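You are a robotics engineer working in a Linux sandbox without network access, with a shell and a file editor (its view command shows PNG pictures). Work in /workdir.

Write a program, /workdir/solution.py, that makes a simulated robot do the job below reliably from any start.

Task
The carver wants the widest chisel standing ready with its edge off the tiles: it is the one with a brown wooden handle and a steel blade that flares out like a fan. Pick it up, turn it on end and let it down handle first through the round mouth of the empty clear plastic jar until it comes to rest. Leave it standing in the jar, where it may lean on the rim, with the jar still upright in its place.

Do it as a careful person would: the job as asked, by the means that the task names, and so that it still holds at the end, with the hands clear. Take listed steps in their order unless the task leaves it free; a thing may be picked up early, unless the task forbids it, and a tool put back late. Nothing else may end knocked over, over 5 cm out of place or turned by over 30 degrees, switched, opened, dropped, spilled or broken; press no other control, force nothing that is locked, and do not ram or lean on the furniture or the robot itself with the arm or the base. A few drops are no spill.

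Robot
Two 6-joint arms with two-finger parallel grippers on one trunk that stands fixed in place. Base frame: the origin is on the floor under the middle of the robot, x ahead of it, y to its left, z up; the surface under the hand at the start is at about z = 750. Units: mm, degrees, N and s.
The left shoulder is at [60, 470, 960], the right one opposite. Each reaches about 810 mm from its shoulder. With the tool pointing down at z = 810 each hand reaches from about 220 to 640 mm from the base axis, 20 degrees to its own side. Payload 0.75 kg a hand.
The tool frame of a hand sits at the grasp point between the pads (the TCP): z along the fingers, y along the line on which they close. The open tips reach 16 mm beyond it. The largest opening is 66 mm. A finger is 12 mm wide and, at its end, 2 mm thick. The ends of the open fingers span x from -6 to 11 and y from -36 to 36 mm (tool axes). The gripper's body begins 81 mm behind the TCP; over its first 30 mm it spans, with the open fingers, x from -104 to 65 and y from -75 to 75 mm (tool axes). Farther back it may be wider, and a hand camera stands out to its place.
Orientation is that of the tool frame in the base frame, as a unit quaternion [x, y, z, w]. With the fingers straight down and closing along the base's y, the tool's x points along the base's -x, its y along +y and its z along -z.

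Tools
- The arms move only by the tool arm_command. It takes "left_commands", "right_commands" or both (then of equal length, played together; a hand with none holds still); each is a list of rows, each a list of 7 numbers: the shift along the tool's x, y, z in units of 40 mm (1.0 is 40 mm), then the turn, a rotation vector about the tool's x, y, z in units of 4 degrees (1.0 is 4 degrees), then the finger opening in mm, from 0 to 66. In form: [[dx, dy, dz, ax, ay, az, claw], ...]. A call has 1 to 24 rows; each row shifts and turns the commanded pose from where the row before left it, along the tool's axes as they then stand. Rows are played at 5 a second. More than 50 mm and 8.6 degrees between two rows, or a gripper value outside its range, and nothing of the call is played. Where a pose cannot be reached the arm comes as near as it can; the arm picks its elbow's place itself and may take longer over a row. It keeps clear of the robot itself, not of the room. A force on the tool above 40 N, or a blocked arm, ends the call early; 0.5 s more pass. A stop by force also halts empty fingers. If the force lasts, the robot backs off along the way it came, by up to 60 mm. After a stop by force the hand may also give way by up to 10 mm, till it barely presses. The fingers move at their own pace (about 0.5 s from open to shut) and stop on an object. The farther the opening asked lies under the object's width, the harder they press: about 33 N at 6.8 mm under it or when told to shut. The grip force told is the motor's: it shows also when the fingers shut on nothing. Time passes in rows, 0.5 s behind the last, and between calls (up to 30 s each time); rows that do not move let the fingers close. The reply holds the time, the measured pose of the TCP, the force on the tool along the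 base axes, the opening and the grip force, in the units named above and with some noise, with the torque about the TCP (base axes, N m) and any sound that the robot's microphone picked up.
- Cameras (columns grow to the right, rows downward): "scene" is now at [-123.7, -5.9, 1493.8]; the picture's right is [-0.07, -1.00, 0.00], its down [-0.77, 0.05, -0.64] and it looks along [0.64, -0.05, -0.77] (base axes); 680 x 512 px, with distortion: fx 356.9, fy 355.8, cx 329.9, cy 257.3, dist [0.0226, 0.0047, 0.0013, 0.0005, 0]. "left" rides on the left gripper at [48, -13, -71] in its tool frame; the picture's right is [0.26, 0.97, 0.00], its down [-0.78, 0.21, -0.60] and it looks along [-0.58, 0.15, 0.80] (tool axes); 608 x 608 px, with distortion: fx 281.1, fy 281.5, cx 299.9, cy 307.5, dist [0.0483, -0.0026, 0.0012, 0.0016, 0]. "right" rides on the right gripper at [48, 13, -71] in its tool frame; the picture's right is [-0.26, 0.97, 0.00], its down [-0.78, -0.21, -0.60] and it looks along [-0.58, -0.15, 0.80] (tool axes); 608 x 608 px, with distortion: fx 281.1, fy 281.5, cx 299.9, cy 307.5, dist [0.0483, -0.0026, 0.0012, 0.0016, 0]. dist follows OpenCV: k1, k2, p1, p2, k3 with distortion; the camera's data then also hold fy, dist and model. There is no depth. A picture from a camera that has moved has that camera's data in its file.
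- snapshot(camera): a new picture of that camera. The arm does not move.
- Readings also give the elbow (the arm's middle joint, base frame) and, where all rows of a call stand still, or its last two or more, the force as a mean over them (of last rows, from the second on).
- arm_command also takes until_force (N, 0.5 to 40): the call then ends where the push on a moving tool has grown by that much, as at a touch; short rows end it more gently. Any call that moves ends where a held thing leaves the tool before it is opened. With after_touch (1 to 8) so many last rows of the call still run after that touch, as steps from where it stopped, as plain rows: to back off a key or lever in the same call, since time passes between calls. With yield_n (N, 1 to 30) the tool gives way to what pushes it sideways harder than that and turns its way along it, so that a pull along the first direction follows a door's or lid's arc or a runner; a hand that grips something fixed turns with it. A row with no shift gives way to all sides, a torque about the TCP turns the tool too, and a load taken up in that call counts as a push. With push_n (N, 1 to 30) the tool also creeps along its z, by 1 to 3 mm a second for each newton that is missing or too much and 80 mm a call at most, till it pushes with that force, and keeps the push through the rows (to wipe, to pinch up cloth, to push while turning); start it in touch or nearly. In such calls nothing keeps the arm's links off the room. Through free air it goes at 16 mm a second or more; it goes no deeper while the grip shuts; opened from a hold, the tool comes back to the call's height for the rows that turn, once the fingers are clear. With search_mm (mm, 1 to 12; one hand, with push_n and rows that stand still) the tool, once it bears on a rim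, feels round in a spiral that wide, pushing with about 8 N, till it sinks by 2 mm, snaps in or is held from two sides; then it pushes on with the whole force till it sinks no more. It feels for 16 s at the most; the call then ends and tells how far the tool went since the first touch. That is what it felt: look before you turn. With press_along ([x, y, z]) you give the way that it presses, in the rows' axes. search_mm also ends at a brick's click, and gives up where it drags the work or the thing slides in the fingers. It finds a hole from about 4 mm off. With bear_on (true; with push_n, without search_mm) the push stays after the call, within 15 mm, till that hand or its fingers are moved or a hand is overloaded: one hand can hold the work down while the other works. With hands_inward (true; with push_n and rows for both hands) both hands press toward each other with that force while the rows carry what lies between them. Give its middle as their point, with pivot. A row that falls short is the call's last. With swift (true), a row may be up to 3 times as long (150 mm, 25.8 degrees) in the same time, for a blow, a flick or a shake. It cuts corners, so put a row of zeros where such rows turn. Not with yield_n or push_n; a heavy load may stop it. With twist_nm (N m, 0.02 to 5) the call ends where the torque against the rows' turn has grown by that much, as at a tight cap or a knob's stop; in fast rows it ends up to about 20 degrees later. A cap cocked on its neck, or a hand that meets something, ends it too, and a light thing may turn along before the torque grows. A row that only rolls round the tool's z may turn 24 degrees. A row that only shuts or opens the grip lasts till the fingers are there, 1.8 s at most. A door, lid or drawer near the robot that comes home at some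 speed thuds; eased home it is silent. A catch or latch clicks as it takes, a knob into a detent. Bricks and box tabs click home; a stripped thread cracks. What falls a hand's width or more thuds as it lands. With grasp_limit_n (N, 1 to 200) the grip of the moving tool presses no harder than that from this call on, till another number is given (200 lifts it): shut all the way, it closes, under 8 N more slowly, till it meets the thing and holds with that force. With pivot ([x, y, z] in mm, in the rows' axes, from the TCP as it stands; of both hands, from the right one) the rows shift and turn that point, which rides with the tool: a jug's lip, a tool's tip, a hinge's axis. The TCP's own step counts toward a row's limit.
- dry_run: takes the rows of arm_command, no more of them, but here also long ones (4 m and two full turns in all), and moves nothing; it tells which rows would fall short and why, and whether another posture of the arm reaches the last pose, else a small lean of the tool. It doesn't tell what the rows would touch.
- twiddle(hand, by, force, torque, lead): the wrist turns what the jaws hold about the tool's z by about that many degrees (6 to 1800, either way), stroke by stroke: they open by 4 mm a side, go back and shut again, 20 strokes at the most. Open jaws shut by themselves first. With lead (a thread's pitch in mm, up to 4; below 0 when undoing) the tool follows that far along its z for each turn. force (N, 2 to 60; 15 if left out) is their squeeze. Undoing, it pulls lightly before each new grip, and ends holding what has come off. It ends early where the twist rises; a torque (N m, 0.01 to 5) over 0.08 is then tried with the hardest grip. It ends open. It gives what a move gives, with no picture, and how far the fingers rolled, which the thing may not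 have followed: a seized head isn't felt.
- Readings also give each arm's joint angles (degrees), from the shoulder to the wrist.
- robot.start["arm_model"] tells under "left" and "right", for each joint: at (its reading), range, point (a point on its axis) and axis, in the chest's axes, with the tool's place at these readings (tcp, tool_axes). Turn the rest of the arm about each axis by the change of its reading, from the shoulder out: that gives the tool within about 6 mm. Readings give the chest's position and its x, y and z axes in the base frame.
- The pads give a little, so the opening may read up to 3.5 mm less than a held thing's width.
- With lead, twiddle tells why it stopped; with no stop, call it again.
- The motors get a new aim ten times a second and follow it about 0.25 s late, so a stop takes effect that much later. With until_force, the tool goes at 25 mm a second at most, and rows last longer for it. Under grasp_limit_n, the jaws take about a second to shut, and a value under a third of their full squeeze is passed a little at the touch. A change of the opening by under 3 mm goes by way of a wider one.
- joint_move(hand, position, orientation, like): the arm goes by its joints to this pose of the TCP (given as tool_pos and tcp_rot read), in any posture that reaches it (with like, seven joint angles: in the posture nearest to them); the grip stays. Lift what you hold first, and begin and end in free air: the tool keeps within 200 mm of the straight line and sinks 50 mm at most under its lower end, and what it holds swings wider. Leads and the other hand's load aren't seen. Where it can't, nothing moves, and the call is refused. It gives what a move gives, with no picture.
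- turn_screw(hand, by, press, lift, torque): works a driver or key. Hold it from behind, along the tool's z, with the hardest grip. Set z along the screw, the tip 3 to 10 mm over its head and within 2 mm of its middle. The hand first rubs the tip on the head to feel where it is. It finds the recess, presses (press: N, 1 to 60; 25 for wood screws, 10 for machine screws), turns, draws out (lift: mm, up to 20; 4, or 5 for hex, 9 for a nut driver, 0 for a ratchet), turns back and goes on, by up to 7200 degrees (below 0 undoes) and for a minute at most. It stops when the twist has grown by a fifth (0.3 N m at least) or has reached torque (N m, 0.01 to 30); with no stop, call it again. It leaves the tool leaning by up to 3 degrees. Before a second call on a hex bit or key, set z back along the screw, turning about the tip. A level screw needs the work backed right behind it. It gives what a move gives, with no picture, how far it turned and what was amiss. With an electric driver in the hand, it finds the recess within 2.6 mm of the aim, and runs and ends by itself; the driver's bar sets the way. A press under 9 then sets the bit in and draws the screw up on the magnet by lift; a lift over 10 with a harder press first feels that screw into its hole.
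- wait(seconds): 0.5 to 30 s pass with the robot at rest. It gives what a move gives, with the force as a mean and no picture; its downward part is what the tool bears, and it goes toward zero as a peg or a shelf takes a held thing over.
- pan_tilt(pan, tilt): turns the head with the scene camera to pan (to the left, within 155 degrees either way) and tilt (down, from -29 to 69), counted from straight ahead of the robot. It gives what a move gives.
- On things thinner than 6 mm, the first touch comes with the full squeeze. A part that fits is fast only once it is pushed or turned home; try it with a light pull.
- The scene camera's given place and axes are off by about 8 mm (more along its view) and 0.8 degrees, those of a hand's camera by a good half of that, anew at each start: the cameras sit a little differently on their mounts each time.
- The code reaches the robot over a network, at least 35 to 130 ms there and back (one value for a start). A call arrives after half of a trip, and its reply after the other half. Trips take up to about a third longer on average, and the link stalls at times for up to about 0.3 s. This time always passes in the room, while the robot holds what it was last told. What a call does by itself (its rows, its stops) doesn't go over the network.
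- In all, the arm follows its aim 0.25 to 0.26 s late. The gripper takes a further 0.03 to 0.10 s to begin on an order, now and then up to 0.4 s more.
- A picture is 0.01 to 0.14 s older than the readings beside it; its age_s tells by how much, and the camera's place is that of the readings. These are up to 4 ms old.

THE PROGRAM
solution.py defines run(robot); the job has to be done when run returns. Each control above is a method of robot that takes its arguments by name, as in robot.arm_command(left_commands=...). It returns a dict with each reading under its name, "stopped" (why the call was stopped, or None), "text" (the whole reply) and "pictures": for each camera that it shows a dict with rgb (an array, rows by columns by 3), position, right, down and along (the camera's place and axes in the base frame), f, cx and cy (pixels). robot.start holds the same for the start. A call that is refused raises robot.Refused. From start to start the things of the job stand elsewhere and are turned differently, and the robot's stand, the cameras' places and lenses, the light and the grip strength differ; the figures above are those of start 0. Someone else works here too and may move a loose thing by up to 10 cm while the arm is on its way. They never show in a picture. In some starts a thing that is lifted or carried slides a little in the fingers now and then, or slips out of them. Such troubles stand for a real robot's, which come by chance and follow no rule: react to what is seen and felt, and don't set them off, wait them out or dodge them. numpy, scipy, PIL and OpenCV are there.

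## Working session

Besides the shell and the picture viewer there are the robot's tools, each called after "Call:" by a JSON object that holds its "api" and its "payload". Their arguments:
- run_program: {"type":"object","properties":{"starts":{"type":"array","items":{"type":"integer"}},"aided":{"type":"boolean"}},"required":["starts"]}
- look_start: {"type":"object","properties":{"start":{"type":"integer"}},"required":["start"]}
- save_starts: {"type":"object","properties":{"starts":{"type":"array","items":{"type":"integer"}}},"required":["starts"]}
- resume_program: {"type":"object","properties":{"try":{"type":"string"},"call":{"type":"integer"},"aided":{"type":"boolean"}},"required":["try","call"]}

Start 0 reads:
time: 0.0
left_tool_pos: [411.2, 440.2, 1030.6]
left_tcp_rot: [0.001, 1.0, 0.001, -0.005]
left_force: [-0.5, 0.3, -0.2]
left_torque: [0.03, -0.04, -0.01]
left_grip_width: 66.0
left_gripper_force: 0.2
left_joint angles: [4.9, -0.7, 0.0, 96.5, -0.1, 84.8, 4.8]
left_elbow: [114.1, 465.1, 1259.5]
right_tool_pos: [289.1, -20.3, 1036.7]
right_tcp_rot: [0.0, 1.0, -0.006, -0.003]
right_force: [0.0, 0.1, 0.7]
right_torque: [0.02, -0.02, 0.03]
right_grip_width: 65.8
right_gripper_force: 0.0
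right_joint angles: [63.0, 32.9, 0.0, 46.2, 0.1, 101.7, 62.9]
right_elbow: [157.5, -278.8, 1180.2]
chest position: [-0.0, 0.1, 959.9]
chest axes: [[1.0, -0.0002, 0.0], [0.0002, 1.0, 0.0], [0.0, 0.0, 1.0]]
head pan, tilt: [-4.1, 50.2]
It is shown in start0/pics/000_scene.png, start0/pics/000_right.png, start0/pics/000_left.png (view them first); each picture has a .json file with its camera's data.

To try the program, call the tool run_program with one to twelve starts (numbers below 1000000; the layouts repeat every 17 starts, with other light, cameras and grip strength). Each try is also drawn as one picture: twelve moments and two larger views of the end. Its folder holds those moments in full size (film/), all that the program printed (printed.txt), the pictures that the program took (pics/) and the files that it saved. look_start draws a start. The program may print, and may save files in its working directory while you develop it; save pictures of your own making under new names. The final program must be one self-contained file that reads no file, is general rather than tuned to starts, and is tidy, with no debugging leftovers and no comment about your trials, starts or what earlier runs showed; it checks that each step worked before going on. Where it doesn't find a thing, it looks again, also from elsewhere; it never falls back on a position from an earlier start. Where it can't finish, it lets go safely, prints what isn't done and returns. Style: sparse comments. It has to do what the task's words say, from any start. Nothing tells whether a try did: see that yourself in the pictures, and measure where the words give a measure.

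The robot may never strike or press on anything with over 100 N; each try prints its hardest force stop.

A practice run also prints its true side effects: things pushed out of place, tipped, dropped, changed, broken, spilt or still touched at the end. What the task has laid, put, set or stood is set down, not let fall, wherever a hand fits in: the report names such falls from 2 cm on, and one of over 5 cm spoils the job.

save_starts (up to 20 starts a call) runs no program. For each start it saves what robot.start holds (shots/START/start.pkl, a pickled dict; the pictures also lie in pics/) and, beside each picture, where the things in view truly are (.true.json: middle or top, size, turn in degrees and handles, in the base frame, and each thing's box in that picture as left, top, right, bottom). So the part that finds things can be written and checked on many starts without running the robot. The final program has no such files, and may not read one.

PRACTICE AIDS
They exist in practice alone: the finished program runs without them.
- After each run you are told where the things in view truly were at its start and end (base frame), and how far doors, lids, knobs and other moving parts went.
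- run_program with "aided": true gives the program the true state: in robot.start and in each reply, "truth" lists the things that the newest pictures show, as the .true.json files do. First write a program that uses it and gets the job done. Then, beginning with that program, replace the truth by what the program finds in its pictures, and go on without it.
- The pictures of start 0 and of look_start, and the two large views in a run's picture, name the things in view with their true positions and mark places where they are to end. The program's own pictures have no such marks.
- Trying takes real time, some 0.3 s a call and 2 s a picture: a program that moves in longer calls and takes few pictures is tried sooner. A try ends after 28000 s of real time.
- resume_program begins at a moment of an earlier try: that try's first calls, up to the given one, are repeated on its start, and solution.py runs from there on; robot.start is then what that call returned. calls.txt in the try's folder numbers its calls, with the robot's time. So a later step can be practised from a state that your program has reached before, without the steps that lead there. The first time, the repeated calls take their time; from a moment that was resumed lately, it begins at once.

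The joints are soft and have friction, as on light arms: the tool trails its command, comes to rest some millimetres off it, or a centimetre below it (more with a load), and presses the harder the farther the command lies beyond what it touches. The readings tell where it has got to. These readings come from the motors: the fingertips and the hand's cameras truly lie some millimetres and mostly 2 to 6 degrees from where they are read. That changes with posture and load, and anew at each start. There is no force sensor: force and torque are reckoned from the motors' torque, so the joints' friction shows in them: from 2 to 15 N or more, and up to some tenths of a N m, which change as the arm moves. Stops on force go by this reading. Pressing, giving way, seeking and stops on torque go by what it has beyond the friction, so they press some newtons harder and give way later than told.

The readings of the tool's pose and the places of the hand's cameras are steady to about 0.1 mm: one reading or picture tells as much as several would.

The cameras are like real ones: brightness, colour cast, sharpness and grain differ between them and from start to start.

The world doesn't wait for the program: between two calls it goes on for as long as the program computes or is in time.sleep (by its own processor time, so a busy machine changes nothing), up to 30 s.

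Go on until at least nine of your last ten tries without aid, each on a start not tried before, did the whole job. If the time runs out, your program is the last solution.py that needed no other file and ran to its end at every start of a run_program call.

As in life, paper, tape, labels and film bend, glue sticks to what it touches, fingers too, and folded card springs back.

```bash
cd /workdir && ls -laR . | head -50 && cat start0/pics/*.json; nproc; free -g; python3 -c "import cv2, scipy, numpy; print(cv2.__version__, scipy.__version__, numpy.__version__)"; pip list 2>/dev/null
```

```text
.:
total 16
drwxr-xr-x  4 agent agent 4096 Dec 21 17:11 .
drwxr-xr-x 22 root  root  4096 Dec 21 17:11 ..
drwxr-xr-x  2 agent agent 4096 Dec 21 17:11 pics
drwxr-xr-x  3 agent agent 4096 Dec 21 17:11 start0

./pics:
total 8
drwxr-xr-x 2 agent agent 4096 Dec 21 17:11 .
drwxr-xr-x 4 agent agent 4096 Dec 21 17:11 ..

./start0:
total 12
drwxr-xr-x 3 agent agent 4096 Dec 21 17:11 .
drwxr-xr-x 4 agent agent 4096 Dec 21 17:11 ..
drwxr-xr-x 2 agent agent 4096 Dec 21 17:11 pics

./start0/pics:
total 1396
drwxr-xr-x 2 agent agent   4096 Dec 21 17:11 .
drwxr-xr-x 3 agent agent   4096 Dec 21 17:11 ..
-rw-r--r-- 1 agent agent    274 Jan  1  1970 000_left.json
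-rw-r--r-- 1 agent agent 500362 Jan  1  1970 000_left.png
-rw-r--r-- 1 agent agent    274 Jan  1  1970 000_right.json
-rw-r--r-- 1 agent agent 446419 Jan  1  1970 000_right.png
-rw-r--r-- 1 agent agent    272 Jan  1  1970 000_scene.json
-rw-r--r-- 1 agent agent 455026 Jan  1  1970 000_scene.png
{"position": [364.0, 426.7, 1102.9], "right": [-0.2544, 0.9671, 0.0039], "down": [0.7822, 0.2034, 0.5889], "along": [0.5687, 0.1528, -0.8082], "f": 281.1, "cx": 299.9, "cy": 307.5, "fy": 281.5, "dist": [0.0483, -0.0026, 0.0012, 0.0016, 0], "model": "radial", "age_s": 0.121}{"position": [241.6, -5.6, 1107.4], "right": [0.2549, 0.9669, -0.0141], "down": [0.7802, -0.197, 0.5937], "along": [0.5712, -0.1624, -0.8046], "f": 281.1, "cx": 299.9, "cy": 307.5, "fy": 281.5, "dist": [0.0483, -0.0026, 0.0012, 0.0016, 0], "model": "radial", "age_s": 0.095}{"position": [-123.7, -5.9, 1493.8], "right": [-0.0712, -0.9975, 0.0], "down": [-0.766, 0.0546, -0.6405], "along": [0.6389, -0.0456, -0.768], "f": 356.9, "cx": 329.9, "cy": 257.3, "fy": 355.8, "dist": [0.0226, 0.0047, 0.0013, 0.0005, 0], "model": "radial", "age_s": 0.102}2
               total        used        free      shared  buff/cache   available
Mem:               3           0           3           0           0           3
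Swap:              0           0           0
4.12.0 1.16.1 2.3.5
```

View /workdir/start0/pics/000_scene.png

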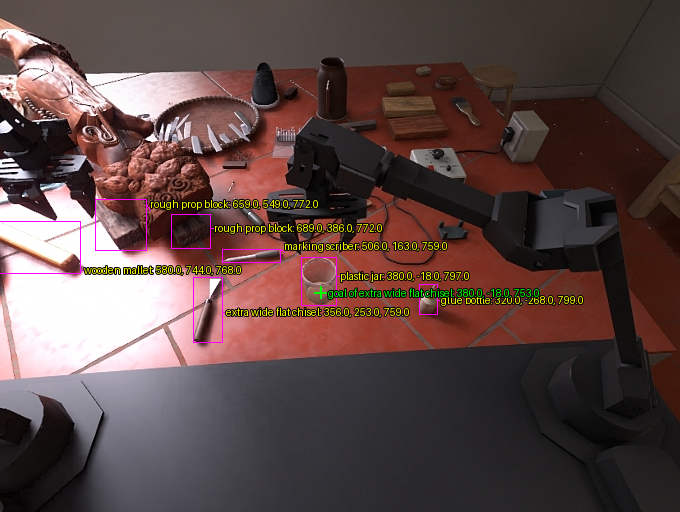

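View /workdir/start0/pics/000_right.png

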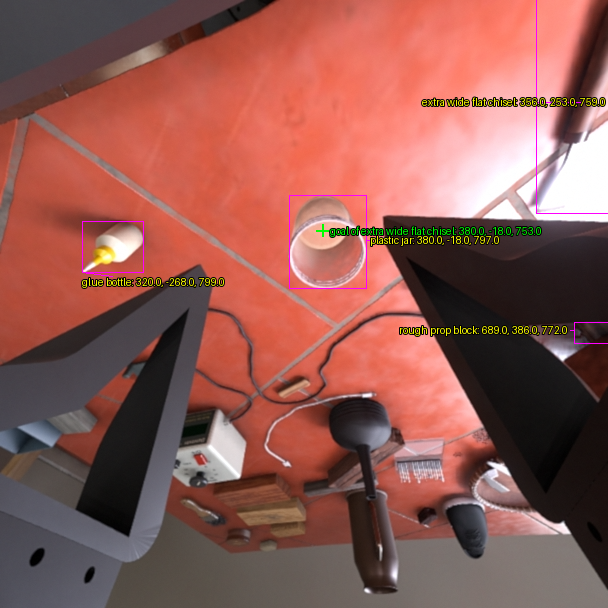

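View /workdir/start0/pics/000_left.png

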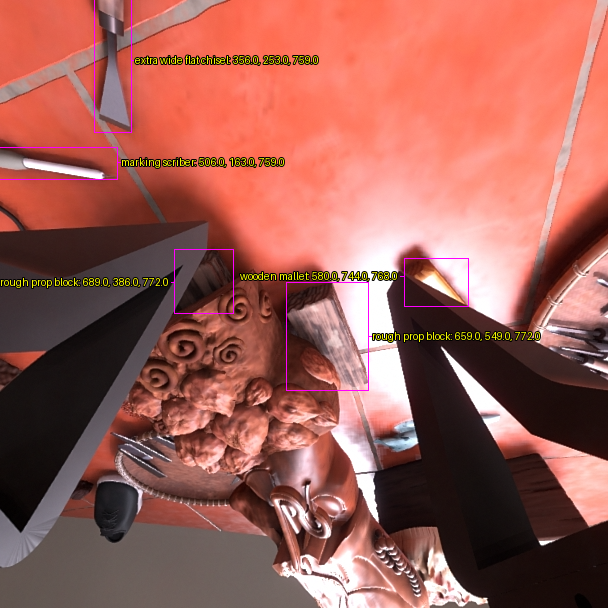

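Call:
{"api": "save_starts", "payload": {"starts": [0,1,2,3,4,5,6,7,8,9,10,11,12,13,14,15,16]}}

```text
shots/0: start.pkl, pics/000_scene.true.json, pics/000_right.true.json, pics/000_left.true.json
shots/1: start.pkl, pics/000_scene.true.json, pics/000_right.true.json, pics/000_left.true.json
shots/2: start.pkl, pics/000_scene.true.json, pics/000_right.true.json, pics/000_left.true.json
shots/3: start.pkl, pics/000_scene.true.json, pics/000_right.true.json, pics/000_left.true.json
shots/4: start.pkl, pics/000_scene.true.json, pics/000_right.true.json, pics/000_left.true.json
shots/5: start.pkl, pics/000_scene.true.json, pics/000_right.true.json, pics/000_left.true.json
shots/6: start.pkl, pics/000_scene.true.json, pics/000_right.true.json, pics/000_left.true.json
shots/7: start.pkl, pics/000_scene.true.json, pics/000_right.true.json, pics/000_left.true.json
shots/8: start.pkl, pics/000_scene.true.json, pics/000_right.true.json, pics/000_left.true.json
shots/9: start.pkl, pics/000_scene.true.json, pics/000_right.true.json, pics/000_left.true.json
shots/10: start.pkl, pics/000_scene.true.json, pics/000_right.true.json, pics/000_left.true.json
shots/11: start.pkl, pics/000_scene.true.json, pics/000_right.true.json, pics/000_left.true.json
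shots/12: start.pkl, pics/000_scene.true.json, pics/000_right.true.json, pics/000_left.true.json
shots/13: start.pkl, pics/000_scene.true.json, pics/000_right.true.json, pics/000_left.true.json
shots/14: start.pkl, pics/000_scene.true.json, pics/000_right.true.json, pics/000_left.true.json
shots/15: start.pkl, pics/000_scene.true.json, pics/000_right.true.json, pics/000_left.true.json
shots/16: start.pkl, pics/000_scene.true.json, pics/000_right.true.json, pics/000_left.true.json
```

```bash
cd /workdir && ls shots/0 shots/0/pics && cat shots/0/pics/000_scene.true.json && python3 -c "
import pickle,pprint
s=pickle.load(open('shots/0/start.pkl','rb'))
for k,v in s.items():
    if k=='pictures':
        for c,p in v.items(): print(c,{a:(b if a!='rgb' else b.shape) for a,b in p.items()})
    else:
        print(k); pprint.pprint(v,width=200)
"
```

```text
shots/0:
pics
start.pkl

shots/0/pics:
000_left.json
000_left.png
000_left.true.json
000_right.json
000_right.png
000_right.true.json
000_scene.json
000_scene.png
000_scene.true.json
{"time_s": 0.0, "things": [{"name": "extra wide flat chisel", "centre": [356.0, 253.0, 759.0], "size": [177.0, 30.0, 19.0], "yaw": -6.0, "tilt": 0, "foot_top_z": [749.0, 769.0], "box": [193, 277, 222, 342]}, {"name": "plastic jar", "top": [380.0, -18.0, 753.0], "size": [44.0, 44.0], "yaw": -90.0}, {"name": "plastic jar", "centre": [380.0, -18.0, 797.0], "size": [76.0, 74.0, 94.0], "yaw": -90.0, "tilt": 0, "foot_top_z": [750.0, 844.0], "box": [301, 257, 336, 305]}, {"name": "glue bottle", "centre": [320.0, -268.0, 799.0], "size": [35.0, 35.0, 98.0], "yaw": -90.0, "tilt": 0, "foot_top_z": [750.0, 848.0], "box": [419, 284, 437, 314]}, {"name": "rough prop block", "centre": [659.0, 549.0, 772.0], "size": [196.0, 72.0, 45.0], "yaw": -143.0, "tilt":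 0, "foot_top_z": [750.0, 795.0], "box": [95, 199, 146, 250]}, {"name": "rough prop block", "centre": [689.0, 386.0, 772.0], "size": [261.0, 85.0, 45.0], "yaw": -149.0, "tilt": 0, "foot_top_z": [750.0, 795.0], "box": [171, 214, 210, 248]}, {"name": "marking scriber", "centre": [506.0, 163.0, 759.0], "size": [154.0, 18.0, 18.0], "yaw": 98.0, "tilt": 9, "foot_top_z": [749.0, 769.0], "box": [222, 249, 280, 262]}, {"name": "wooden mallet", "centre": [580.0, 744.0, 768.0], "size": [302.0, 44.0, 36.0], "yaw": -119.0, "tilt": 0, "foot_top_z": [750.0, 786.0], "box": [-16, 221, 80, 273]}]}stopped
None
text
('time: 0.0\n'
 'left_tool_pos: [411.2, 440.2, 1030.6]\n'
 'left_tcp_rot: [0.001, 1.0, 0.001, -0.005]\n'
 'left_force: [-0.5, 0.3, -0.2]\n'
 'left_torque: [0.03, -0.04, -0.01]\n'
 'left_grip_width: 66.0\n'
 'left_gripper_force: 0.2\n'
 'left_joint angles: [4.9, -0.7, 0.0, 96.5, -0.1, 84.8, 4.8]\n'
 'left_elbow: [114.1, 465.1, 1259.5]\n'
 'right_tool_pos: [289.1, -20.3, 1036.7]\n'
 'right_tcp_rot: [0.0, 1.0, -0.006, -0.003]\n'
 'right_force: [0.0, 0.1, 0.7]\n'
 'right_torque: [0.02, -0.02, 0.03]\n'
 'right_grip_width: 65.8\n'
 'right_gripper_force: 0.0\n'
 'right_joint angles: [63.0, 32.9, 0.0, 46.2, 0.1, 101.7, 62.9]\n'
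 'right_elbow: [157.5, -278.8, 1180.2]\n'
 'chest position: [-0.0, 0.1, 959.9]\n'
 'chest axes: [[1.0, -0.0002, 0.0], [0.0002, 1.0, 0.0], [0.0, 0.0, 1.0]]\n'
 'head pan, tilt: [-4.1, 50.2]')
time
0.0
left_tool_pos
[411.2, 440.2, 1030.6]
left_tcp_rot
[0.001, 1.0, 0.001, -0.005]
left_force
[-0.5, 0.3, -0.2]
left_torque
[0.03, -0.04, -0.01]
left_grip_width
66.0
left_gripper_force
0.2
left_joint angles
[4.9, -0.7, 0.0, 96.5, -0.1, 84.8, 4.8]
left_elbow
[114.1, 465.1, 1259.5]
right_tool_pos
[289.1, -20.3, 1036.7]
right_tcp_rot
[0.0, 1.0, -0.006, -0.003]
right_force
[0.0, 0.1, 0.7]
right_torque
[0.02, -0.02, 0.03]
right_grip_width
65.8
right_gripper_force
0.0
right_joint angles
[63.0, 32.9, 0.0, 46.2, 0.1, 101.7, 62.9]
right_elbow
[157.5, -278.8, 1180.2]
chest position
[-0.0, 0.1, 959.9]
chest axes
[[1.0, -0.0002, 0.0], [0.0002, 1.0, 0.0], [0.0, 0.0, 1.0]]
head pan, tilt
[-4.1, 50.2]
scene {'position': array([-123.7,   -5.9, 1493.8]), 'right': array([-0.0712, -0.9975,  0.    ]), 'down': array([-0.766 ,  0.0546, -0.6405]), 'along': array([ 0.6389, -0.0456, -0.768 ]), 'f': 356.9, 'cx': 329.9, 'cy': 257.3, 'fy': 355.8, 'dist': array([0.0226, 0.0047, 0.0013, 0.0005, 0.    ]), 'model': 'radial', 'age_s': 0.102, 'rgb': (512, 680, 3)}
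right {'position': array([ 241.6,   -5.6, 1107.4]), 'right': array([ 0.2549,  0.9669, -0.0141]), 'down': array([ 0.7802, -0.197 ,  0.5937]), 'along': array([ 0.5712, -0.1624, -0.8046]), 'f': 281.1, 'cx': 299.9, 'cy': 307.5, 'fy': 281.5, 'dist': array([ 0.0483, -0.0026,  0.0012,  0.0016,  0.    ]), 'model': 'radial', 'age_s': 0.095, 'rgb': (608, 608, 3)}
left {'position': array([ 364. ,  426.7, 1102.9]), 'right': array([-0.2544,  0.9671,  0.0039]), 'down': array([0.7822, 0.2034, 0.5889]), 'along': array([ 0.5687,  0.1528, -0.8082]), 'f': 281.1, 'cx': 299.9, 'cy': 307.5, 'fy': 281.5, 'dist': array([ 0.0483, -0.0026,  0.0012,  0.0016,  0.    ]), 'model': 'radial', 'age_s': 0.121, 'rgb': (608, 608, 3)}
arm_model
{'left': {'at': [4.87, -0.72, 0.0, 96.52, -0.06, 84.83, 4.75],
          'axis': [[0.0, 0.0, -1.0], [0.0849, 0.9964, 0.0], [0.0, 0.0, 0.0], [0.0849, 0.9964, 0.0], [-0.9913, 0.0845, 0.1009], [0.085, 0.9964, 0.001], [0.0107, -0.0019, 0.9999]],
          'point': [[60.0, 470.0, -48.1], [60.0, 470.0, 0.0], [60.0, 470.0, 0.0], [115.6, 465.3, 300.7], [313.8, 448.4, 280.5], [412.9, 439.9, 270.4], [411.8, 440.1, 165.7]],
          'range': [[-175.0, 175.0], [-104.0, 70.0], [0.0, 0.0], [2.0, 178.0], [-175.0, 175.0], [-105.0, 126.0], [-175.0, 175.0]],
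          'slides': [False, False, False, False, False, False, False],
          'tcp': [410.9, 440.3, 70.7],
          'tool_axes': [[-1.0, 0.0014, 0.0099], [0.0014, 1.0, 0.0019], [-0.0099, 0.0019, -0.9999]]},
 'right': {'at': [63.0, 32.88, 0.0, 46.19, 0.09, 101.74, 62.92],
           'axis': [[0.0, 0.0, 1.0], [-0.891, 0.454, 0.0], [0.0, 0.0, 0.0], [-0.891, 0.454, 0.0], [0.4457, 0.8748, 0.1897], [-0.8911, 0.4537, 0.0015], [-0.0077, -0.0119, -0.9999]],
           'point': [[60.0, -470.0, -48.0], [60.0, -470.0, 0.0], [60.0, -470.0, 0.0], [156.6, -280.3, 219.6], [245.8, -105.4, 257.6], [290.4, -17.9, 276.5], [289.5, -19.1, 171.8]],
           'range': [[-175.0, 175.0], [-104.0, 70.0], [0.0, 0.0], [2.0, 178.0], [-175.0, 175.0], [-105.0, 126.0], [-175.0, 175.0]],
           'slides': [False, False, False, False, False, False, False],
           'tcp': [288.9, -20.2, 76.8],
           'tool_axes': [[-1.0, -0.0009, 0.007], [-0.001, 0.9999, -0.0119], [-0.007, -0.0119, -0.9999]]}}
```

```bash
cd /workdir && python3 -c "
import pickle,json
for i in range(17):
    s=pickle.load(open(f'shots/{i}/start.pkl','rb'))
    t=json.load(open(f'shots/{i}/pics/000_scene.true.json'))
    print(i,'L',s['left_tool_pos'],'R',s['right_tool_pos'],s['head pan, tilt'],s['chest position'], s['pictures']['scene']['position'], s['pictures']['scene']['f'],s['pictures']['left']['f'])
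    for th in t['things']:
        print('    ',th['name'],th.get('centre',th.get('top')),th['size'],th['yaw'],th.get('tilt'),th.get('foot_top_z'))
"
python3 -c "
from PIL import Image
for k in range(3):
    ims=[Image.open(f'/workdir/shots/{i}/pics/000_scene.png') for i in range(k*6,min(17,k*6+6))]
    M=Image.new('RGB',(680*3,512*2))
    for j,im in enumerate(ims): M.paste(im,((j%3)*680,(j//3)*512))
    M.save(f'/workdir/m{k}.png')
"
```

```text
0 L [411.2, 440.2, 1030.6] R [289.1, -20.3, 1036.7] [-4.1, 50.2] [-0.0, 0.1, 959.9] [-123.7   -5.9 1493.8] 356.9 281.1
     extra wide flat chisel [356.0, 253.0, 759.0] [177.0, 30.0, 19.0] -6.0 0 [749.0, 769.0]
     plastic jar [380.0, -18.0, 753.0] [44.0, 44.0] -90.0 None None
     plastic jar [380.0, -18.0, 797.0] [76.0, 74.0, 94.0] -90.0 0 [750.0, 844.0]
     glue bottle [320.0, -268.0, 799.0] [35.0, 35.0, 98.0] -90.0 0 [750.0, 848.0]
     rough prop block [659.0, 549.0, 772.0] [196.0, 72.0, 45.0] -143.0 0 [750.0, 795.0]
     rough prop block [689.0, 386.0, 772.0] [261.0, 85.0, 45.0] -149.0 0 [750.0, 795.0]
     marking scriber [506.0, 163.0, 759.0] [154.0, 18.0, 18.0] 98.0 9 [749.0, 769.0]
     wooden mallet [580.0, 744.0, 768.0] [302.0, 44.0, 36.0] -119.0 0 [750.0, 786.0]
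1 L [472.1, 353.7, 988.1] R [288.8, -25.0, 1051.2] [4.7, 46.7] [-0.0, 0.2, 960.1] [-120.2    7.1 1499.1] 350.7 281.1
     extra wide flat chisel [372.0, 331.0, 759.0] [177.0, 30.0, 19.0] 139.0 0 [749.0, 769.0]
     plastic jar [480.0, -12.0, 753.0] [44.0, 44.0] -90.0 None None
     marking scriber [606.0, 213.0, 759.0] [154.0, 18.0, 18.0] 98.0 9 [749.0, 769.0]
     plastic jar [480.0, -12.0, 797.0] [76.0, 74.0, 94.0] -90.0 0 [750.0, 844.0]
     rotary handpiece [776.0, 231.0, 763.0] [29.0, 27.0, 156.0] 126.0 91 [748.0, 779.0]
     rough prop block [789.0, 436.0, 772.0] [261.0, 85.0, 45.0] -149.0 0 [750.0, 795.0]
     glue bottle [420.0, -262.0, 799.0] [35.0, 35.0, 98.0] -90.0 0 [750.0, 848.0]Traceback (most recent call last):
  File "<string>", line 8, in <module>
    print('    ',th['name'],th.get('centre',th.get('top')),th['size'],th['yaw'],th.get('tilt'),th.get('foot_top_z'))
                                                           ~~^^^^^^^^
KeyError: 'size'
```

```bash
cd /workdir && python3 -c "
import pickle,json
for i in range(17):
    s=pickle.load(open(f'shots/{i}/start.pkl','rb'))
    t=json.load(open(f'shots/{i}/pics/000_scene.true.json'))
    print(i,'L',s['left_tool_pos'],'R',s['right_tool_pos'],s['head pan, tilt'],s['chest position'], s['pictures']['scene']['position'], s['pictures']['scene']['f'],s['pictures']['left']['f'])
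    for th in t['things']:
        if 'size' not in th: print('   ',th); continue
        if 'top' in th: continue
        if 'prop' in th['name']: continue
        print('    ',th['name'],th.get('centre',th.get('top')),th['size'],th['yaw'],th.get('tilt'),th.get('foot_top_z'))
"
```

```text
0 L [411.2, 440.2, 1030.6] R [289.1, -20.3, 1036.7] [-4.1, 50.2] [-0.0, 0.1, 959.9] [-123.7   -5.9 1493.8] 356.9 281.1
     extra wide flat chisel [356.0, 253.0, 759.0] [177.0, 30.0, 19.0] -6.0 0 [749.0, 769.0]
     plastic jar [380.0, -18.0, 797.0] [76.0, 74.0, 94.0] -90.0 0 [750.0, 844.0]
     glue bottle [320.0, -268.0, 799.0] [35.0, 35.0, 98.0] -90.0 0 [750.0, 848.0]
     marking scriber [506.0, 163.0, 759.0] [154.0, 18.0, 18.0] 98.0 9 [749.0, 769.0]
     wooden mallet [580.0, 744.0, 768.0] [302.0, 44.0, 36.0] -119.0 0 [750.0, 786.0]
1 L [472.1, 353.7, 988.1] R [288.8, -25.0, 1051.2] [4.7, 46.7] [-0.0, 0.2, 960.1] [-120.2    7.1 1499.1] 350.7 281.1
     extra wide flat chisel [372.0, 331.0, 759.0] [177.0, 30.0, 19.0] 139.0 0 [749.0, 769.0]
     marking scriber [606.0, 213.0, 759.0] [154.0, 18.0, 18.0] 98.0 9 [749.0, 769.0]
     plastic jar [480.0, -12.0, 797.0] [76.0, 74.0, 94.0] -90.0 0 [750.0, 844.0]
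     rotary handpiece [776.0, 231.0, 763.0] [29.0, 27.0, 156.0] 126.0 91 [748.0, 779.0]
     glue bottle [420.0, -262.0, 799.0] [35.0, 35.0, 98.0] -90.0 0 [750.0, 848.0]
    {'name': 'collet ring', 'centre': [776.0, 231.0, 763.0], 'handles': [[776.0, 231.0, 763.0]], 'moves': 'turns', 'axis': [0.81, 0.59, -0.02], 'pivot': [776.0, 231.0, 763.0], 'now': -0.0, 'shut_open': [0.0, 60.0], 'box': [281, 203, 291, 212]}
2 L [372.6, 190.8, 1025.7] R [323.7, -144.2, 1026.0] [0.2, 63.9] [-0.1, 0.1, 959.9] [-1.4040e+02  3.0000e-01  1.4758e+03] 319.4 281.1
     extra wide flat chisel [253.0, 47.0, 759.0] [177.0, 30.0, 19.0] -96.0 0 [749.0, 769.0]
     plastic jar [430.0, -42.0, 797.0] [76.0, 74.0, 94.0] -90.0 0 [750.0, 844.0]
     glue bottle [370.0, -292.0, 799.0] [35.0, 35.0, 98.0] -90.0 0 [750.0, 848.0]
     marking scriber [556.0, 213.0, 759.0] [154.0, 18.0, 18.0] 98.0 9 [749.0, 769.0]
     rotary handpiece [726.0, 231.0, 763.0] [29.0, 27.0, 156.0] 126.0 91 [748.0, 779.0]
    {'name': 'handpiece cord', 'centre': [659.0, -129.0, 753.0], 'corners': [[790.0, -271.0, 770.0], [650.0, 176.0, 766.0], [635.0, 167.0, 760.0], [527.0, -271.0, 753.0]], 'top_z': 770.0, 'box': [271, 103, 425, 172]}
    {'name': 'collet ring', 'centre': [726.0, 231.0, 763.0], 'handles': [[726.0, 230.0, 763.0]], 'moves': 'turns', 'axis': [0.81, 0.59, -0.02], 'pivot': [726.0, 230.0, 763.0], 'now': -0.0, 'shut_open': [0.0, 60.0]}
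     handpiece rest [610.0, -350.0, 765.0] [70.0, 50.0, 30.0] -90.0 0 [750.0, 780.0]
3 L [396.9, 363.7, 1045.8] R [288.9, -21.3, 1012.8] [10.2, 58.1] [0.1, -0.0, 960.1] [-133.9   13.2 1482.9] 356.9 281.1
     extra wide flat chisel [290.0, 134.0, 759.0] [177.0, 30.0, 19.0] -118.0 0 [749.0, 769.0]
     plastic jar [430.0, 42.0, 797.0] [76.0, 74.0, 94.0] -90.0 0 [750.0, 844.0]
     glue bottle [370.0, -208.0, 799.0] [35.0, 35.0, 98.0] -90.0 0 [750.0, 848.0]
     marking scriber [556.0, 213.0, 759.0] [154.0, 18.0, 18.0] 98.0 9 [749.0, 769.0]
     rotary handpiece [726.0, 231.0, 763.0] [29.0, 27.0, 156.0] 126.0 91 [748.0, 779.0]
4 L [353.8, -7.7, 970.7] R [335.9, -358.4, 994.0] [-10.7, 62.4] [-0.1, -0.2, 960.0] [-139.5  -12.7 1477.5] 308.2 281.1
     extra wide flat chisel [318.0, -112.0, 759.0] [177.0, 30.0, 19.0] 179.0 0 [749.0, 769.0]
     plastic jar [430.0, -349.0, 797.0] [76.0, 74.0, 94.0] -90.0 0 [750.0, 844.0]
     marking scriber [556.0, 163.0, 759.0] [154.0, 18.0, 18.0] 98.0 9 [749.0, 769.0]
     glue bottle [370.0, -599.0, 799.0] [35.0, 35.0, 98.0] -90.0 0 [750.0, 848.0]
     handpiece rest [610.0, -400.0, 765.0] [70.0, 50.0, 30.0] -90.0 0 [750.0, 780.0]
    {'name': 'handpiece cord', 'centre': [659.0, -179.0, 753.0], 'corners': [[790.0, -320.0, 770.0], [650.0, 126.0, 766.0], [635.0, 117.0, 760.0], [527.0, -321.0, 753.0]], 'top_z': 770.0, 'box': [237, 98, 388, 167]}
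     rotary handpiece [726.0, 181.0, 763.0] [29.0, 27.0, 156.0] 126.0 91 [748.0, 779.0]
5 L [277.2, 86.1, 1058.4] R [342.8, -239.9, 1058.8] [-26.4, 46.5] [-0.1, 0.2, 960.0] [-128.9  -38.8 1499.3] 297.0 281.1
     extra wide flat chisel [379.0, 10.0, 759.0] [177.0, 30.0, 19.0] 12.0 0 [749.0, 769.0]
     glue bottle [317.0, -350.0, 799.0] [35.0, 35.0, 98.0] -90.0 0 [750.0, 848.0]
     plastic jar [377.0, -100.0, 797.0] [76.0, 74.0, 94.0] -90.0 0 [750.0, 844.0]
     handpiece rest [660.0, -350.0, 765.0] [70.0, 50.0, 30.0] -90.0 0 [750.0, 780.0]
6 L [332.2, 121.1, 1008.1] R [335.2, -115.4, 1051.2] [-11.4, 63.0] [0.0, 0.1, 960.1] [-140.5  -13.3 1476.8] 284.1 281.1
     extra wide flat chisel [377.0, 176.0, 759.0] [177.0, 30.0, 19.0] 92.0 0 [749.0, 769.0]
     plastic jar [380.0, -149.0, 797.0] [76.0, 74.0, 94.0] -90.0 0 [750.0, 844.0]
     marking scriber [506.0, 213.0, 759.0] [154.0, 18.0, 18.0] 98.0 9 [749.0, 769.0]
     glue bottle [320.0, -399.0, 799.0] [35.0, 35.0, 98.0] -90.0 0 [750.0, 848.0]
    {'name': 'handpiece cord', 'centre': [609.0, -129.0, 753.0], 'corners': [[740.0, -271.0, 770.0], [600.0, 176.0, 766.0], [585.0, 167.0, 760.0], [477.0, -271.0, 753.0]], 'top_z': 770.0, 'box': [230, 125, 374, 190]}
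     rotary handpiece [676.0, 231.0, 763.0] [29.0, 27.0, 156.0] 126.0 91 [748.0, 779.0]
    {'name': 'collet ring', 'centre': [676.0, 231.0, 763.0], 'handles': [[676.0, 230.0, 763.0]], 'moves': 'turns', 'axis': [0.81, 0.59, -0.02], 'pivot': [676.0, 230.0, 763.0], 'now': -0.0, 'shut_open': [0.0, 60.0]}
     handpiece rest [560.0, -350.0, 765.0] [70.0, 50.0, 30.0] -90.0 0 [750.0, 780.0]
7 L [383.0, 167.4, 989.4] R [274.7, -92.6, 1056.8] [1.8, 59.8] [-0.1, -0.0, 960.1] [-134.9    2.4 1480.7] 341.7 281.1
     extra wide flat chisel [402.0, 121.0, 759.0] [177.0, 30.0, 19.0] -168.0 0 [749.0, 769.0]
     plastic jar [416.0, -100.0, 797.0] [76.0, 74.0, 94.0] -90.0 0 [750.0, 844.0]
     marking scriber [606.0, 213.0, 759.0] [154.0, 18.0, 18.0] 98.0 9 [749.0, 769.0]
     glue bottle [356.0, -350.0, 799.0] [35.0, 35.0, 98.0] -90.0 0 [750.0, 848.0]
     rotary handpiece [776.0, 231.0, 763.0] [29.0, 27.0, 156.0] 126.0 91 [748.0, 779.0]
8 L [320.0, 480.8, 1019.3] R [287.9, 29.6, 936.8] [19.9, 54.8] [-0.1, 0.1, 960.0] [-133.3   26.7 1487.3] 269.7 281.1
     extra wide flat chisel [303.0, 300.0, 759.0] [177.0, 30.0, 19.0] 144.0 0 [749.0, 769.0]
     plastic jar [380.0, 117.0, 797.0] [76.0, 74.0, 94.0] -90.0 0 [750.0, 844.0]
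     glue bottle [320.0, -133.0, 799.0] [35.0, 35.0, 98.0] -90.0 0 [750.0, 848.0]
     marking scriber [506.0, 263.0, 759.0] [154.0, 18.0, 18.0] 98.0 9 [749.0, 769.0]
    {'name': 'handpiece cord', 'centre': [609.0, -79.0, 753.0], 'corners': [[740.0, -220.0, 770.0], [600.0, 226.0, 766.0], [585.0, 217.0, 760.0], [477.0, -221.0, 753.0]], 'top_z': 770.0, 'box': [342, 201, 470, 265]}
     pale stick offcut [686.0, -58.0, 756.0] [74.0, 22.0, 12.0] -68.0 0 [750.0, 762.0]
9 L [342.5, 91.6, 1026.8] R [366.9, -201.1, 1044.6] [-9.9, 45.7] [0.0, 0.1, 960.0] [-120.2  -15.2 1500.6] 296.7 281.1
     extra wide flat chisel [371.0, 88.0, 759.0] [177.0, 30.0, 19.0] 63.0 0 [749.0, 769.0]
     plastic jar [336.0, -100.0, 797.0] [76.0, 74.0, 94.0] -90.0 0 [750.0, 844.0]
     glue bottle [276.0, -350.0, 799.0] [35.0, 35.0, 98.0] -90.0 0 [750.0, 848.0]
     marking scriber [506.0, 213.0, 759.0] [154.0, 18.0, 18.0] 98.0 9 [749.0, 769.0]
     handpiece rest [560.0, -350.0, 765.0] [70.0, 50.0, 30.0] -90.0 0 [750.0, 780.0]
    {'name': 'handpiece cord', 'centre': [609.0, -129.0, 753.0], 'corners': [[740.0, -271.0, 770.0], [600.0, 176.0, 766.0], [585.0, 167.0, 760.0], [477.0, -271.0, 753.0]], 'top_z': 770.0, 'box': [238, 224, 379, 284]}
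     rotary handpiece [676.0, 231.0, 763.0] [29.0, 27.0, 156.0] 126.0 91 [748.0, 779.0]
    {'name': 'power switch', 'centre': [737.0, -316.0, 842.0], 'moves': 'turns', 'axis': [0.0, 1.0, 0.0], 'pivot': [738.0, -316.0, 839.0], 'now': -14.0, 'shut_open': [-14.0, 14.0]}
     pale stick offcut [686.0, -108.0, 756.0] [74.0, 22.0, 12.0] -68.0 0 [750.0, 762.0]
    {'name': 'collet ring', 'centre': [676.0, 231.0, 763.0], 'handles': [[676.0, 230.0, 763.0]], 'moves': 'turns', 'axis': [0.81, 0.59, -0.02], 'pivot': [676.0, 230.0, 763.0], 'now': -0.0, 'shut_open': [0.0, 60.0]}
10 L [279.1, 79.1, 1066.1] R [384.8, -265.7, 1041.9] [-17.8, 54.8] [0.0, -0.1, 960.0] [-132.4  -23.9 1487.4] 271.3 281.1
     extra wide flat chisel [263.0, 64.0, 759.0] [177.0, 30.0, 19.0] 100.0 0 [749.0, 769.0]
     plastic jar [430.0, -176.0, 797.0] [76.0, 74.0, 94.0] -90.0 0 [750.0, 844.0]
     glue bottle [370.0, -426.0, 799.0] [35.0, 35.0, 98.0] -90.0 0 [750.0, 848.0]
     handpiece rest [610.0, -350.0, 765.0] [70.0, 50.0, 30.0] -90.0 0 [750.0, 780.0]
    {'name': 'handpiece cord', 'centre': [659.0, -129.0, 753.0], 'corners': [[790.0, -271.0, 770.0], [650.0, 176.0, 766.0], [635.0, 167.0, 760.0], [527.0, -271.0, 753.0]], 'top_z': 770.0, 'box': [216, 167, 340, 223]}
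     marking scriber [556.0, 213.0, 759.0] [154.0, 18.0, 18.0] 98.0 9 [749.0, 769.0]
    {'name': 'power switch', 'centre': [787.0, -316.0, 842.0], 'moves': 'turns', 'axis': [0.0, 1.0, 0.0], 'pivot': [788.0, -316.0, 839.0], 'now': -14.0, 'shut_open': [-14.0, 14.0]}
11 L [352.8, 224.3, 986.3] R [347.6, -67.3, 1018.0] [0.7, 51.1] [-0.1, 0.1, 960.0] [-1.2450e+02  1.0000e+00  1.4925e+03] 286.9 281.1
     extra wide flat chisel [249.0, 86.0, 759.0] [177.0, 30.0, 19.0] -82.0 0 [749.0, 769.0]
     plastic jar [380.0, -37.0, 797.0] [76.0, 74.0, 94.0] -90.0 0 [750.0, 844.0]
     marking scriber [506.0, 213.0, 759.0] [154.0, 18.0, 18.0] 98.0 9 [749.0, 769.0]
     glue bottle [320.0, -287.0, 799.0] [35.0, 35.0, 98.0] -90.0 0 [750.0, 848.0]
    {'name': 'handpiece cord', 'centre': [609.0, -129.0, 753.0], 'corners': [[740.0, -271.0, 770.0], [600.0, 176.0, 766.0], [585.0, 167.0, 760.0], [477.0, -271.0, 753.0]], 'top_z': 770.0, 'box': [284, 201, 419, 263]}
     rotary handpiece [676.0, 231.0, 763.0] [29.0, 27.0, 156.0] 126.0 91 [748.0, 779.0]
    {'name': 'collet ring', 'centre': [676.0, 231.0, 763.0], 'handles': [[676.0, 230.0, 763.0]], 'moves': 'turns', 'axis': [0.81, 0.59, -0.02], 'pivot': [676.0, 230.0, 763.0], 'now': -0.0, 'shut_open': [0.0, 60.0], 'box': [267, 207, 276, 216]}
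     pale stick offcut [686.0, -108.0, 756.0] [74.0, 22.0, 12.0] -68.0 0 [750.0, 762.0]
     handpiece rest [560.0, -350.0, 765.0] [70.0, 50.0, 30.0] -90.0 0 [750.0, 780.0]
12 L [385.8, 160.4, 972.1] R [318.4, -154.8, 1021.3] [-11.8, 46.2] [0.1, 0.0, 960.0] [-121.2  -17.9 1499.9] 280.9 281.1
     extra wide flat chisel [317.0, 145.0, 759.0] [177.0, 30.0, 19.0] 129.0 0 [749.0, 769.0]
     plastic jar [380.0, -116.0, 797.0] [76.0, 74.0, 94.0] -90.0 0 [750.0, 844.0]
     marking scriber [506.0, 163.0, 759.0] [154.0, 18.0, 18.0] 98.0 9 [749.0, 769.0]
     glue bottle [320.0, -366.0, 799.0] [35.0, 35.0, 98.0] -90.0 0 [750.0, 848.0]
     rotary handpiece [676.0, 181.0, 763.0] [29.0, 27.0, 156.0] 126.0 91 [748.0, 779.0]
    {'name': 'collet ring', 'centre': [676.0, 181.0, 763.0], 'handles': [[676.0, 180.0, 763.0]], 'moves': 'turns', 'axis': [0.81, 0.59, -0.02], 'pivot': [676.0, 180.0, 763.0], 'now': -0.0, 'shut_open': [0.0, 60.0]}
    {'name': 'handpiece cord', 'centre': [609.0, -179.0, 753.0], 'corners': [[740.0, -321.0, 770.0], [600.0, 126.0, 766.0], [585.0, 117.0, 760.0], [477.0, -321.0, 753.0]], 'top_z': 770.0, 'box': [249, 227, 382, 275]}
     handpiece rest [560.0, -400.0, 765.0] [70.0, 50.0, 30.0] -90.0 0 [750.0, 780.0]
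13 L [340.6, 97.4, 981.1] R [443.8, -355.5, 1003.9] [-6.1, 40.2] [0.1, -0.1, 959.9] [-114.6   -9.8 1509.2] 283.9 281.1
     extra wide flat chisel [450.0, -6.0, 759.0] [177.0, 30.0, 19.0] -87.0 0 [749.0, 769.0]
     plastic jar [430.0, -216.0, 797.0] [76.0, 74.0, 94.0] -90.0 0 [750.0, 844.0]
     glue bottle [370.0, -466.0, 799.0] [35.0, 35.0, 98.0] -90.0 0 [750.0, 848.0]
     handpiece rest [610.0, -350.0, 765.0] [70.0, 50.0, 30.0] -90.0 0 [750.0, 780.0]
     marking scriber [556.0, 213.0, 759.0] [154.0, 18.0, 18.0] 98.0 9 [749.0, 769.0]
    {'name': 'direction switch', 'centre': [786.0, -368.0, 845.0], 'handles': [[786.0, -368.0, 846.0]], 'moves': 'slides', 'axis': [0.0, -1.0, 0.0], 'now': 0.0, 'shut_open': [0.0, 16.0]}
     large whetstone [630.0, -580.0, 764.0] [180.0, 60.0, 28.0] -10.0 0 [750.0, 778.0]
    {'name': 'power switch', 'centre': [787.0, -316.0, 842.0], 'moves': 'turns', 'axis': [0.0, 1.0, 0.0], 'pivot': [788.0, -316.0, 839.0], 'now': -14.0, 'shut_open': [-14.0, 14.0], 'box': [379, 234, 385, 239]}
    {'name': 'handpiece cord', 'centre': [659.0, -129.0, 753.0], 'corners': [[790.0, -270.0, 770.0], [650.0, 176.0, 766.0], [635.0, 167.0, 760.0], [527.0, -271.0, 753.0]], 'top_z': 770.0, 'box': [269, 250, 388, 307]}
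     whetstone soaking trough [610.0, -675.0, 777.0] [208.0, 93.0, 55.0] 0.0 0 [750.0, 805.0]
    {'name': 'speed dial', 'centre': [849.0, -350.0, 853.0], 'handles': [[849.0, -350.0, 856.0]], 'moves': 'turns', 'axis': [0.0, 0.0, -1.0], 'pivot': [849.0, -350.0, 838.0], 'now': 0.0, 'shut_open': [0.0, 270.0], 'box': [382, 222, 392, 230]}
     motor control box [830.0, -350.0, 794.0] [135.0, 150.0, 88.0] -90.0 0 [750.0, 838.0]
     rotary handpiece [726.0, 231.0, 763.0] [29.0, 27.0, 156.0] 126.0 91 [748.0, 779.0]
14 L [356.4, 399.4, 1067.5] R [285.2, 49.8, 936.0] [25.4, 67.6] [0.0, 0.1, 960.2] [-151.    26.6 1470.4] 273.9 281.1
     extra wide flat chisel [238.0, 287.0, 759.0] [177.0, 30.0, 19.0] -110.0 0 [749.0, 769.0]
     plastic jar [380.0, 149.0, 797.0] [76.0, 74.0, 94.0] -90.0 0 [750.0, 844.0]
     glue bottle [320.0, -101.0, 799.0] [35.0, 35.0, 98.0] -90.0 0 [750.0, 848.0]
     marking scriber [506.0, 263.0, 759.0] [154.0, 18.0, 18.0] 98.0 9 [749.0, 769.0]
    {'name': 'handpiece cord', 'centre': [609.0, -79.0, 753.0], 'corners': [[740.0, -220.0, 770.0], [600.0, 226.0, 766.0], [585.0, 217.0, 760.0], [477.0, -221.0, 753.0]], 'top_z': 770.0, 'box': [369, 128, 510, 209]}
15 L [287.4, -34.7, 937.3] R [380.7, -390.3, 1028.8] [-34.8, 59.9] [0.1, -0.0, 960.0] [-147.8  -41.1 1480.6] 315.8 281.1
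     extra wide flat chisel [348.0, -61.0, 759.0] [177.0, 30.0, 19.0] 171.0 0 [749.0, 769.0]
     plastic jar [430.0, -337.0, 797.0] [76.0, 74.0, 94.0] -90.0 0 [750.0, 844.0]
     glue bottle [370.0, -587.0, 799.0] [35.0, 35.0, 98.0] -90.0 0 [750.0, 848.0]
     handpiece rest [610.0, -400.0, 765.0] [70.0, 50.0, 30.0] -90.0 0 [750.0, 780.0]
     marking scriber [556.0, 163.0, 759.0] [154.0, 18.0, 18.0] 98.0 9 [749.0, 769.0]
     large whetstone [630.0, -630.0, 764.0] [180.0, 60.0, 28.0] -10.0 0 [750.0, 778.0]
    {'name': 'handpiece cord', 'centre': [659.0, -179.0, 753.0], 'corners': [[790.0, -320.0, 770.0], [650.0, 126.0, 766.0], [635.0, 117.0, 760.0], [527.0, -321.0, 753.0]], 'top_z': 770.0, 'box': [161, 117, 277, 196]}
    {'name': 'direction switch', 'centre': [786.0, -418.0, 845.0], 'handles': [[786.0, -418.0, 846.0]], 'moves': 'slides', 'axis': [0.0, -1.0, 0.0], 'now': 0.0, 'shut_open': [0.0, 16.0], 'box': [256, 84, 260, 91]}
    {'name': 'power switch', 'centre': [787.0, -366.0, 842.0], 'moves': 'turns', 'axis': [0.0, 1.0, 0.0], 'pivot': [788.0, -366.0, 839.0], 'now': -14.0, 'shut_open': [-14.0, 14.0], 'box': [239, 89, 248, 97]}
16 L [326.8, 137.1, 1049.2] R [324.0, -142.7, 1043.6] [-20.9, 45.4] [0.0, -0.1, 960.1] [-124.4  -31.4 1501. ] 298.4 281.1
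     extra wide flat chisel [419.0, 27.0, 759.0] [177.0, 30.0, 19.0] 163.0 0 [749.0, 769.0]
     plastic jar [480.0, -69.0, 797.0] [76.0, 74.0, 94.0] -90.0 0 [750.0, 844.0]
     glue bottle [420.0, -319.0, 799.0] [35.0, 35.0, 98.0] -90.0 0 [750.0, 848.0]
     marking scriber [606.0, 163.0, 759.0] [154.0, 18.0, 18.0] 98.0 9 [749.0, 769.0]
```

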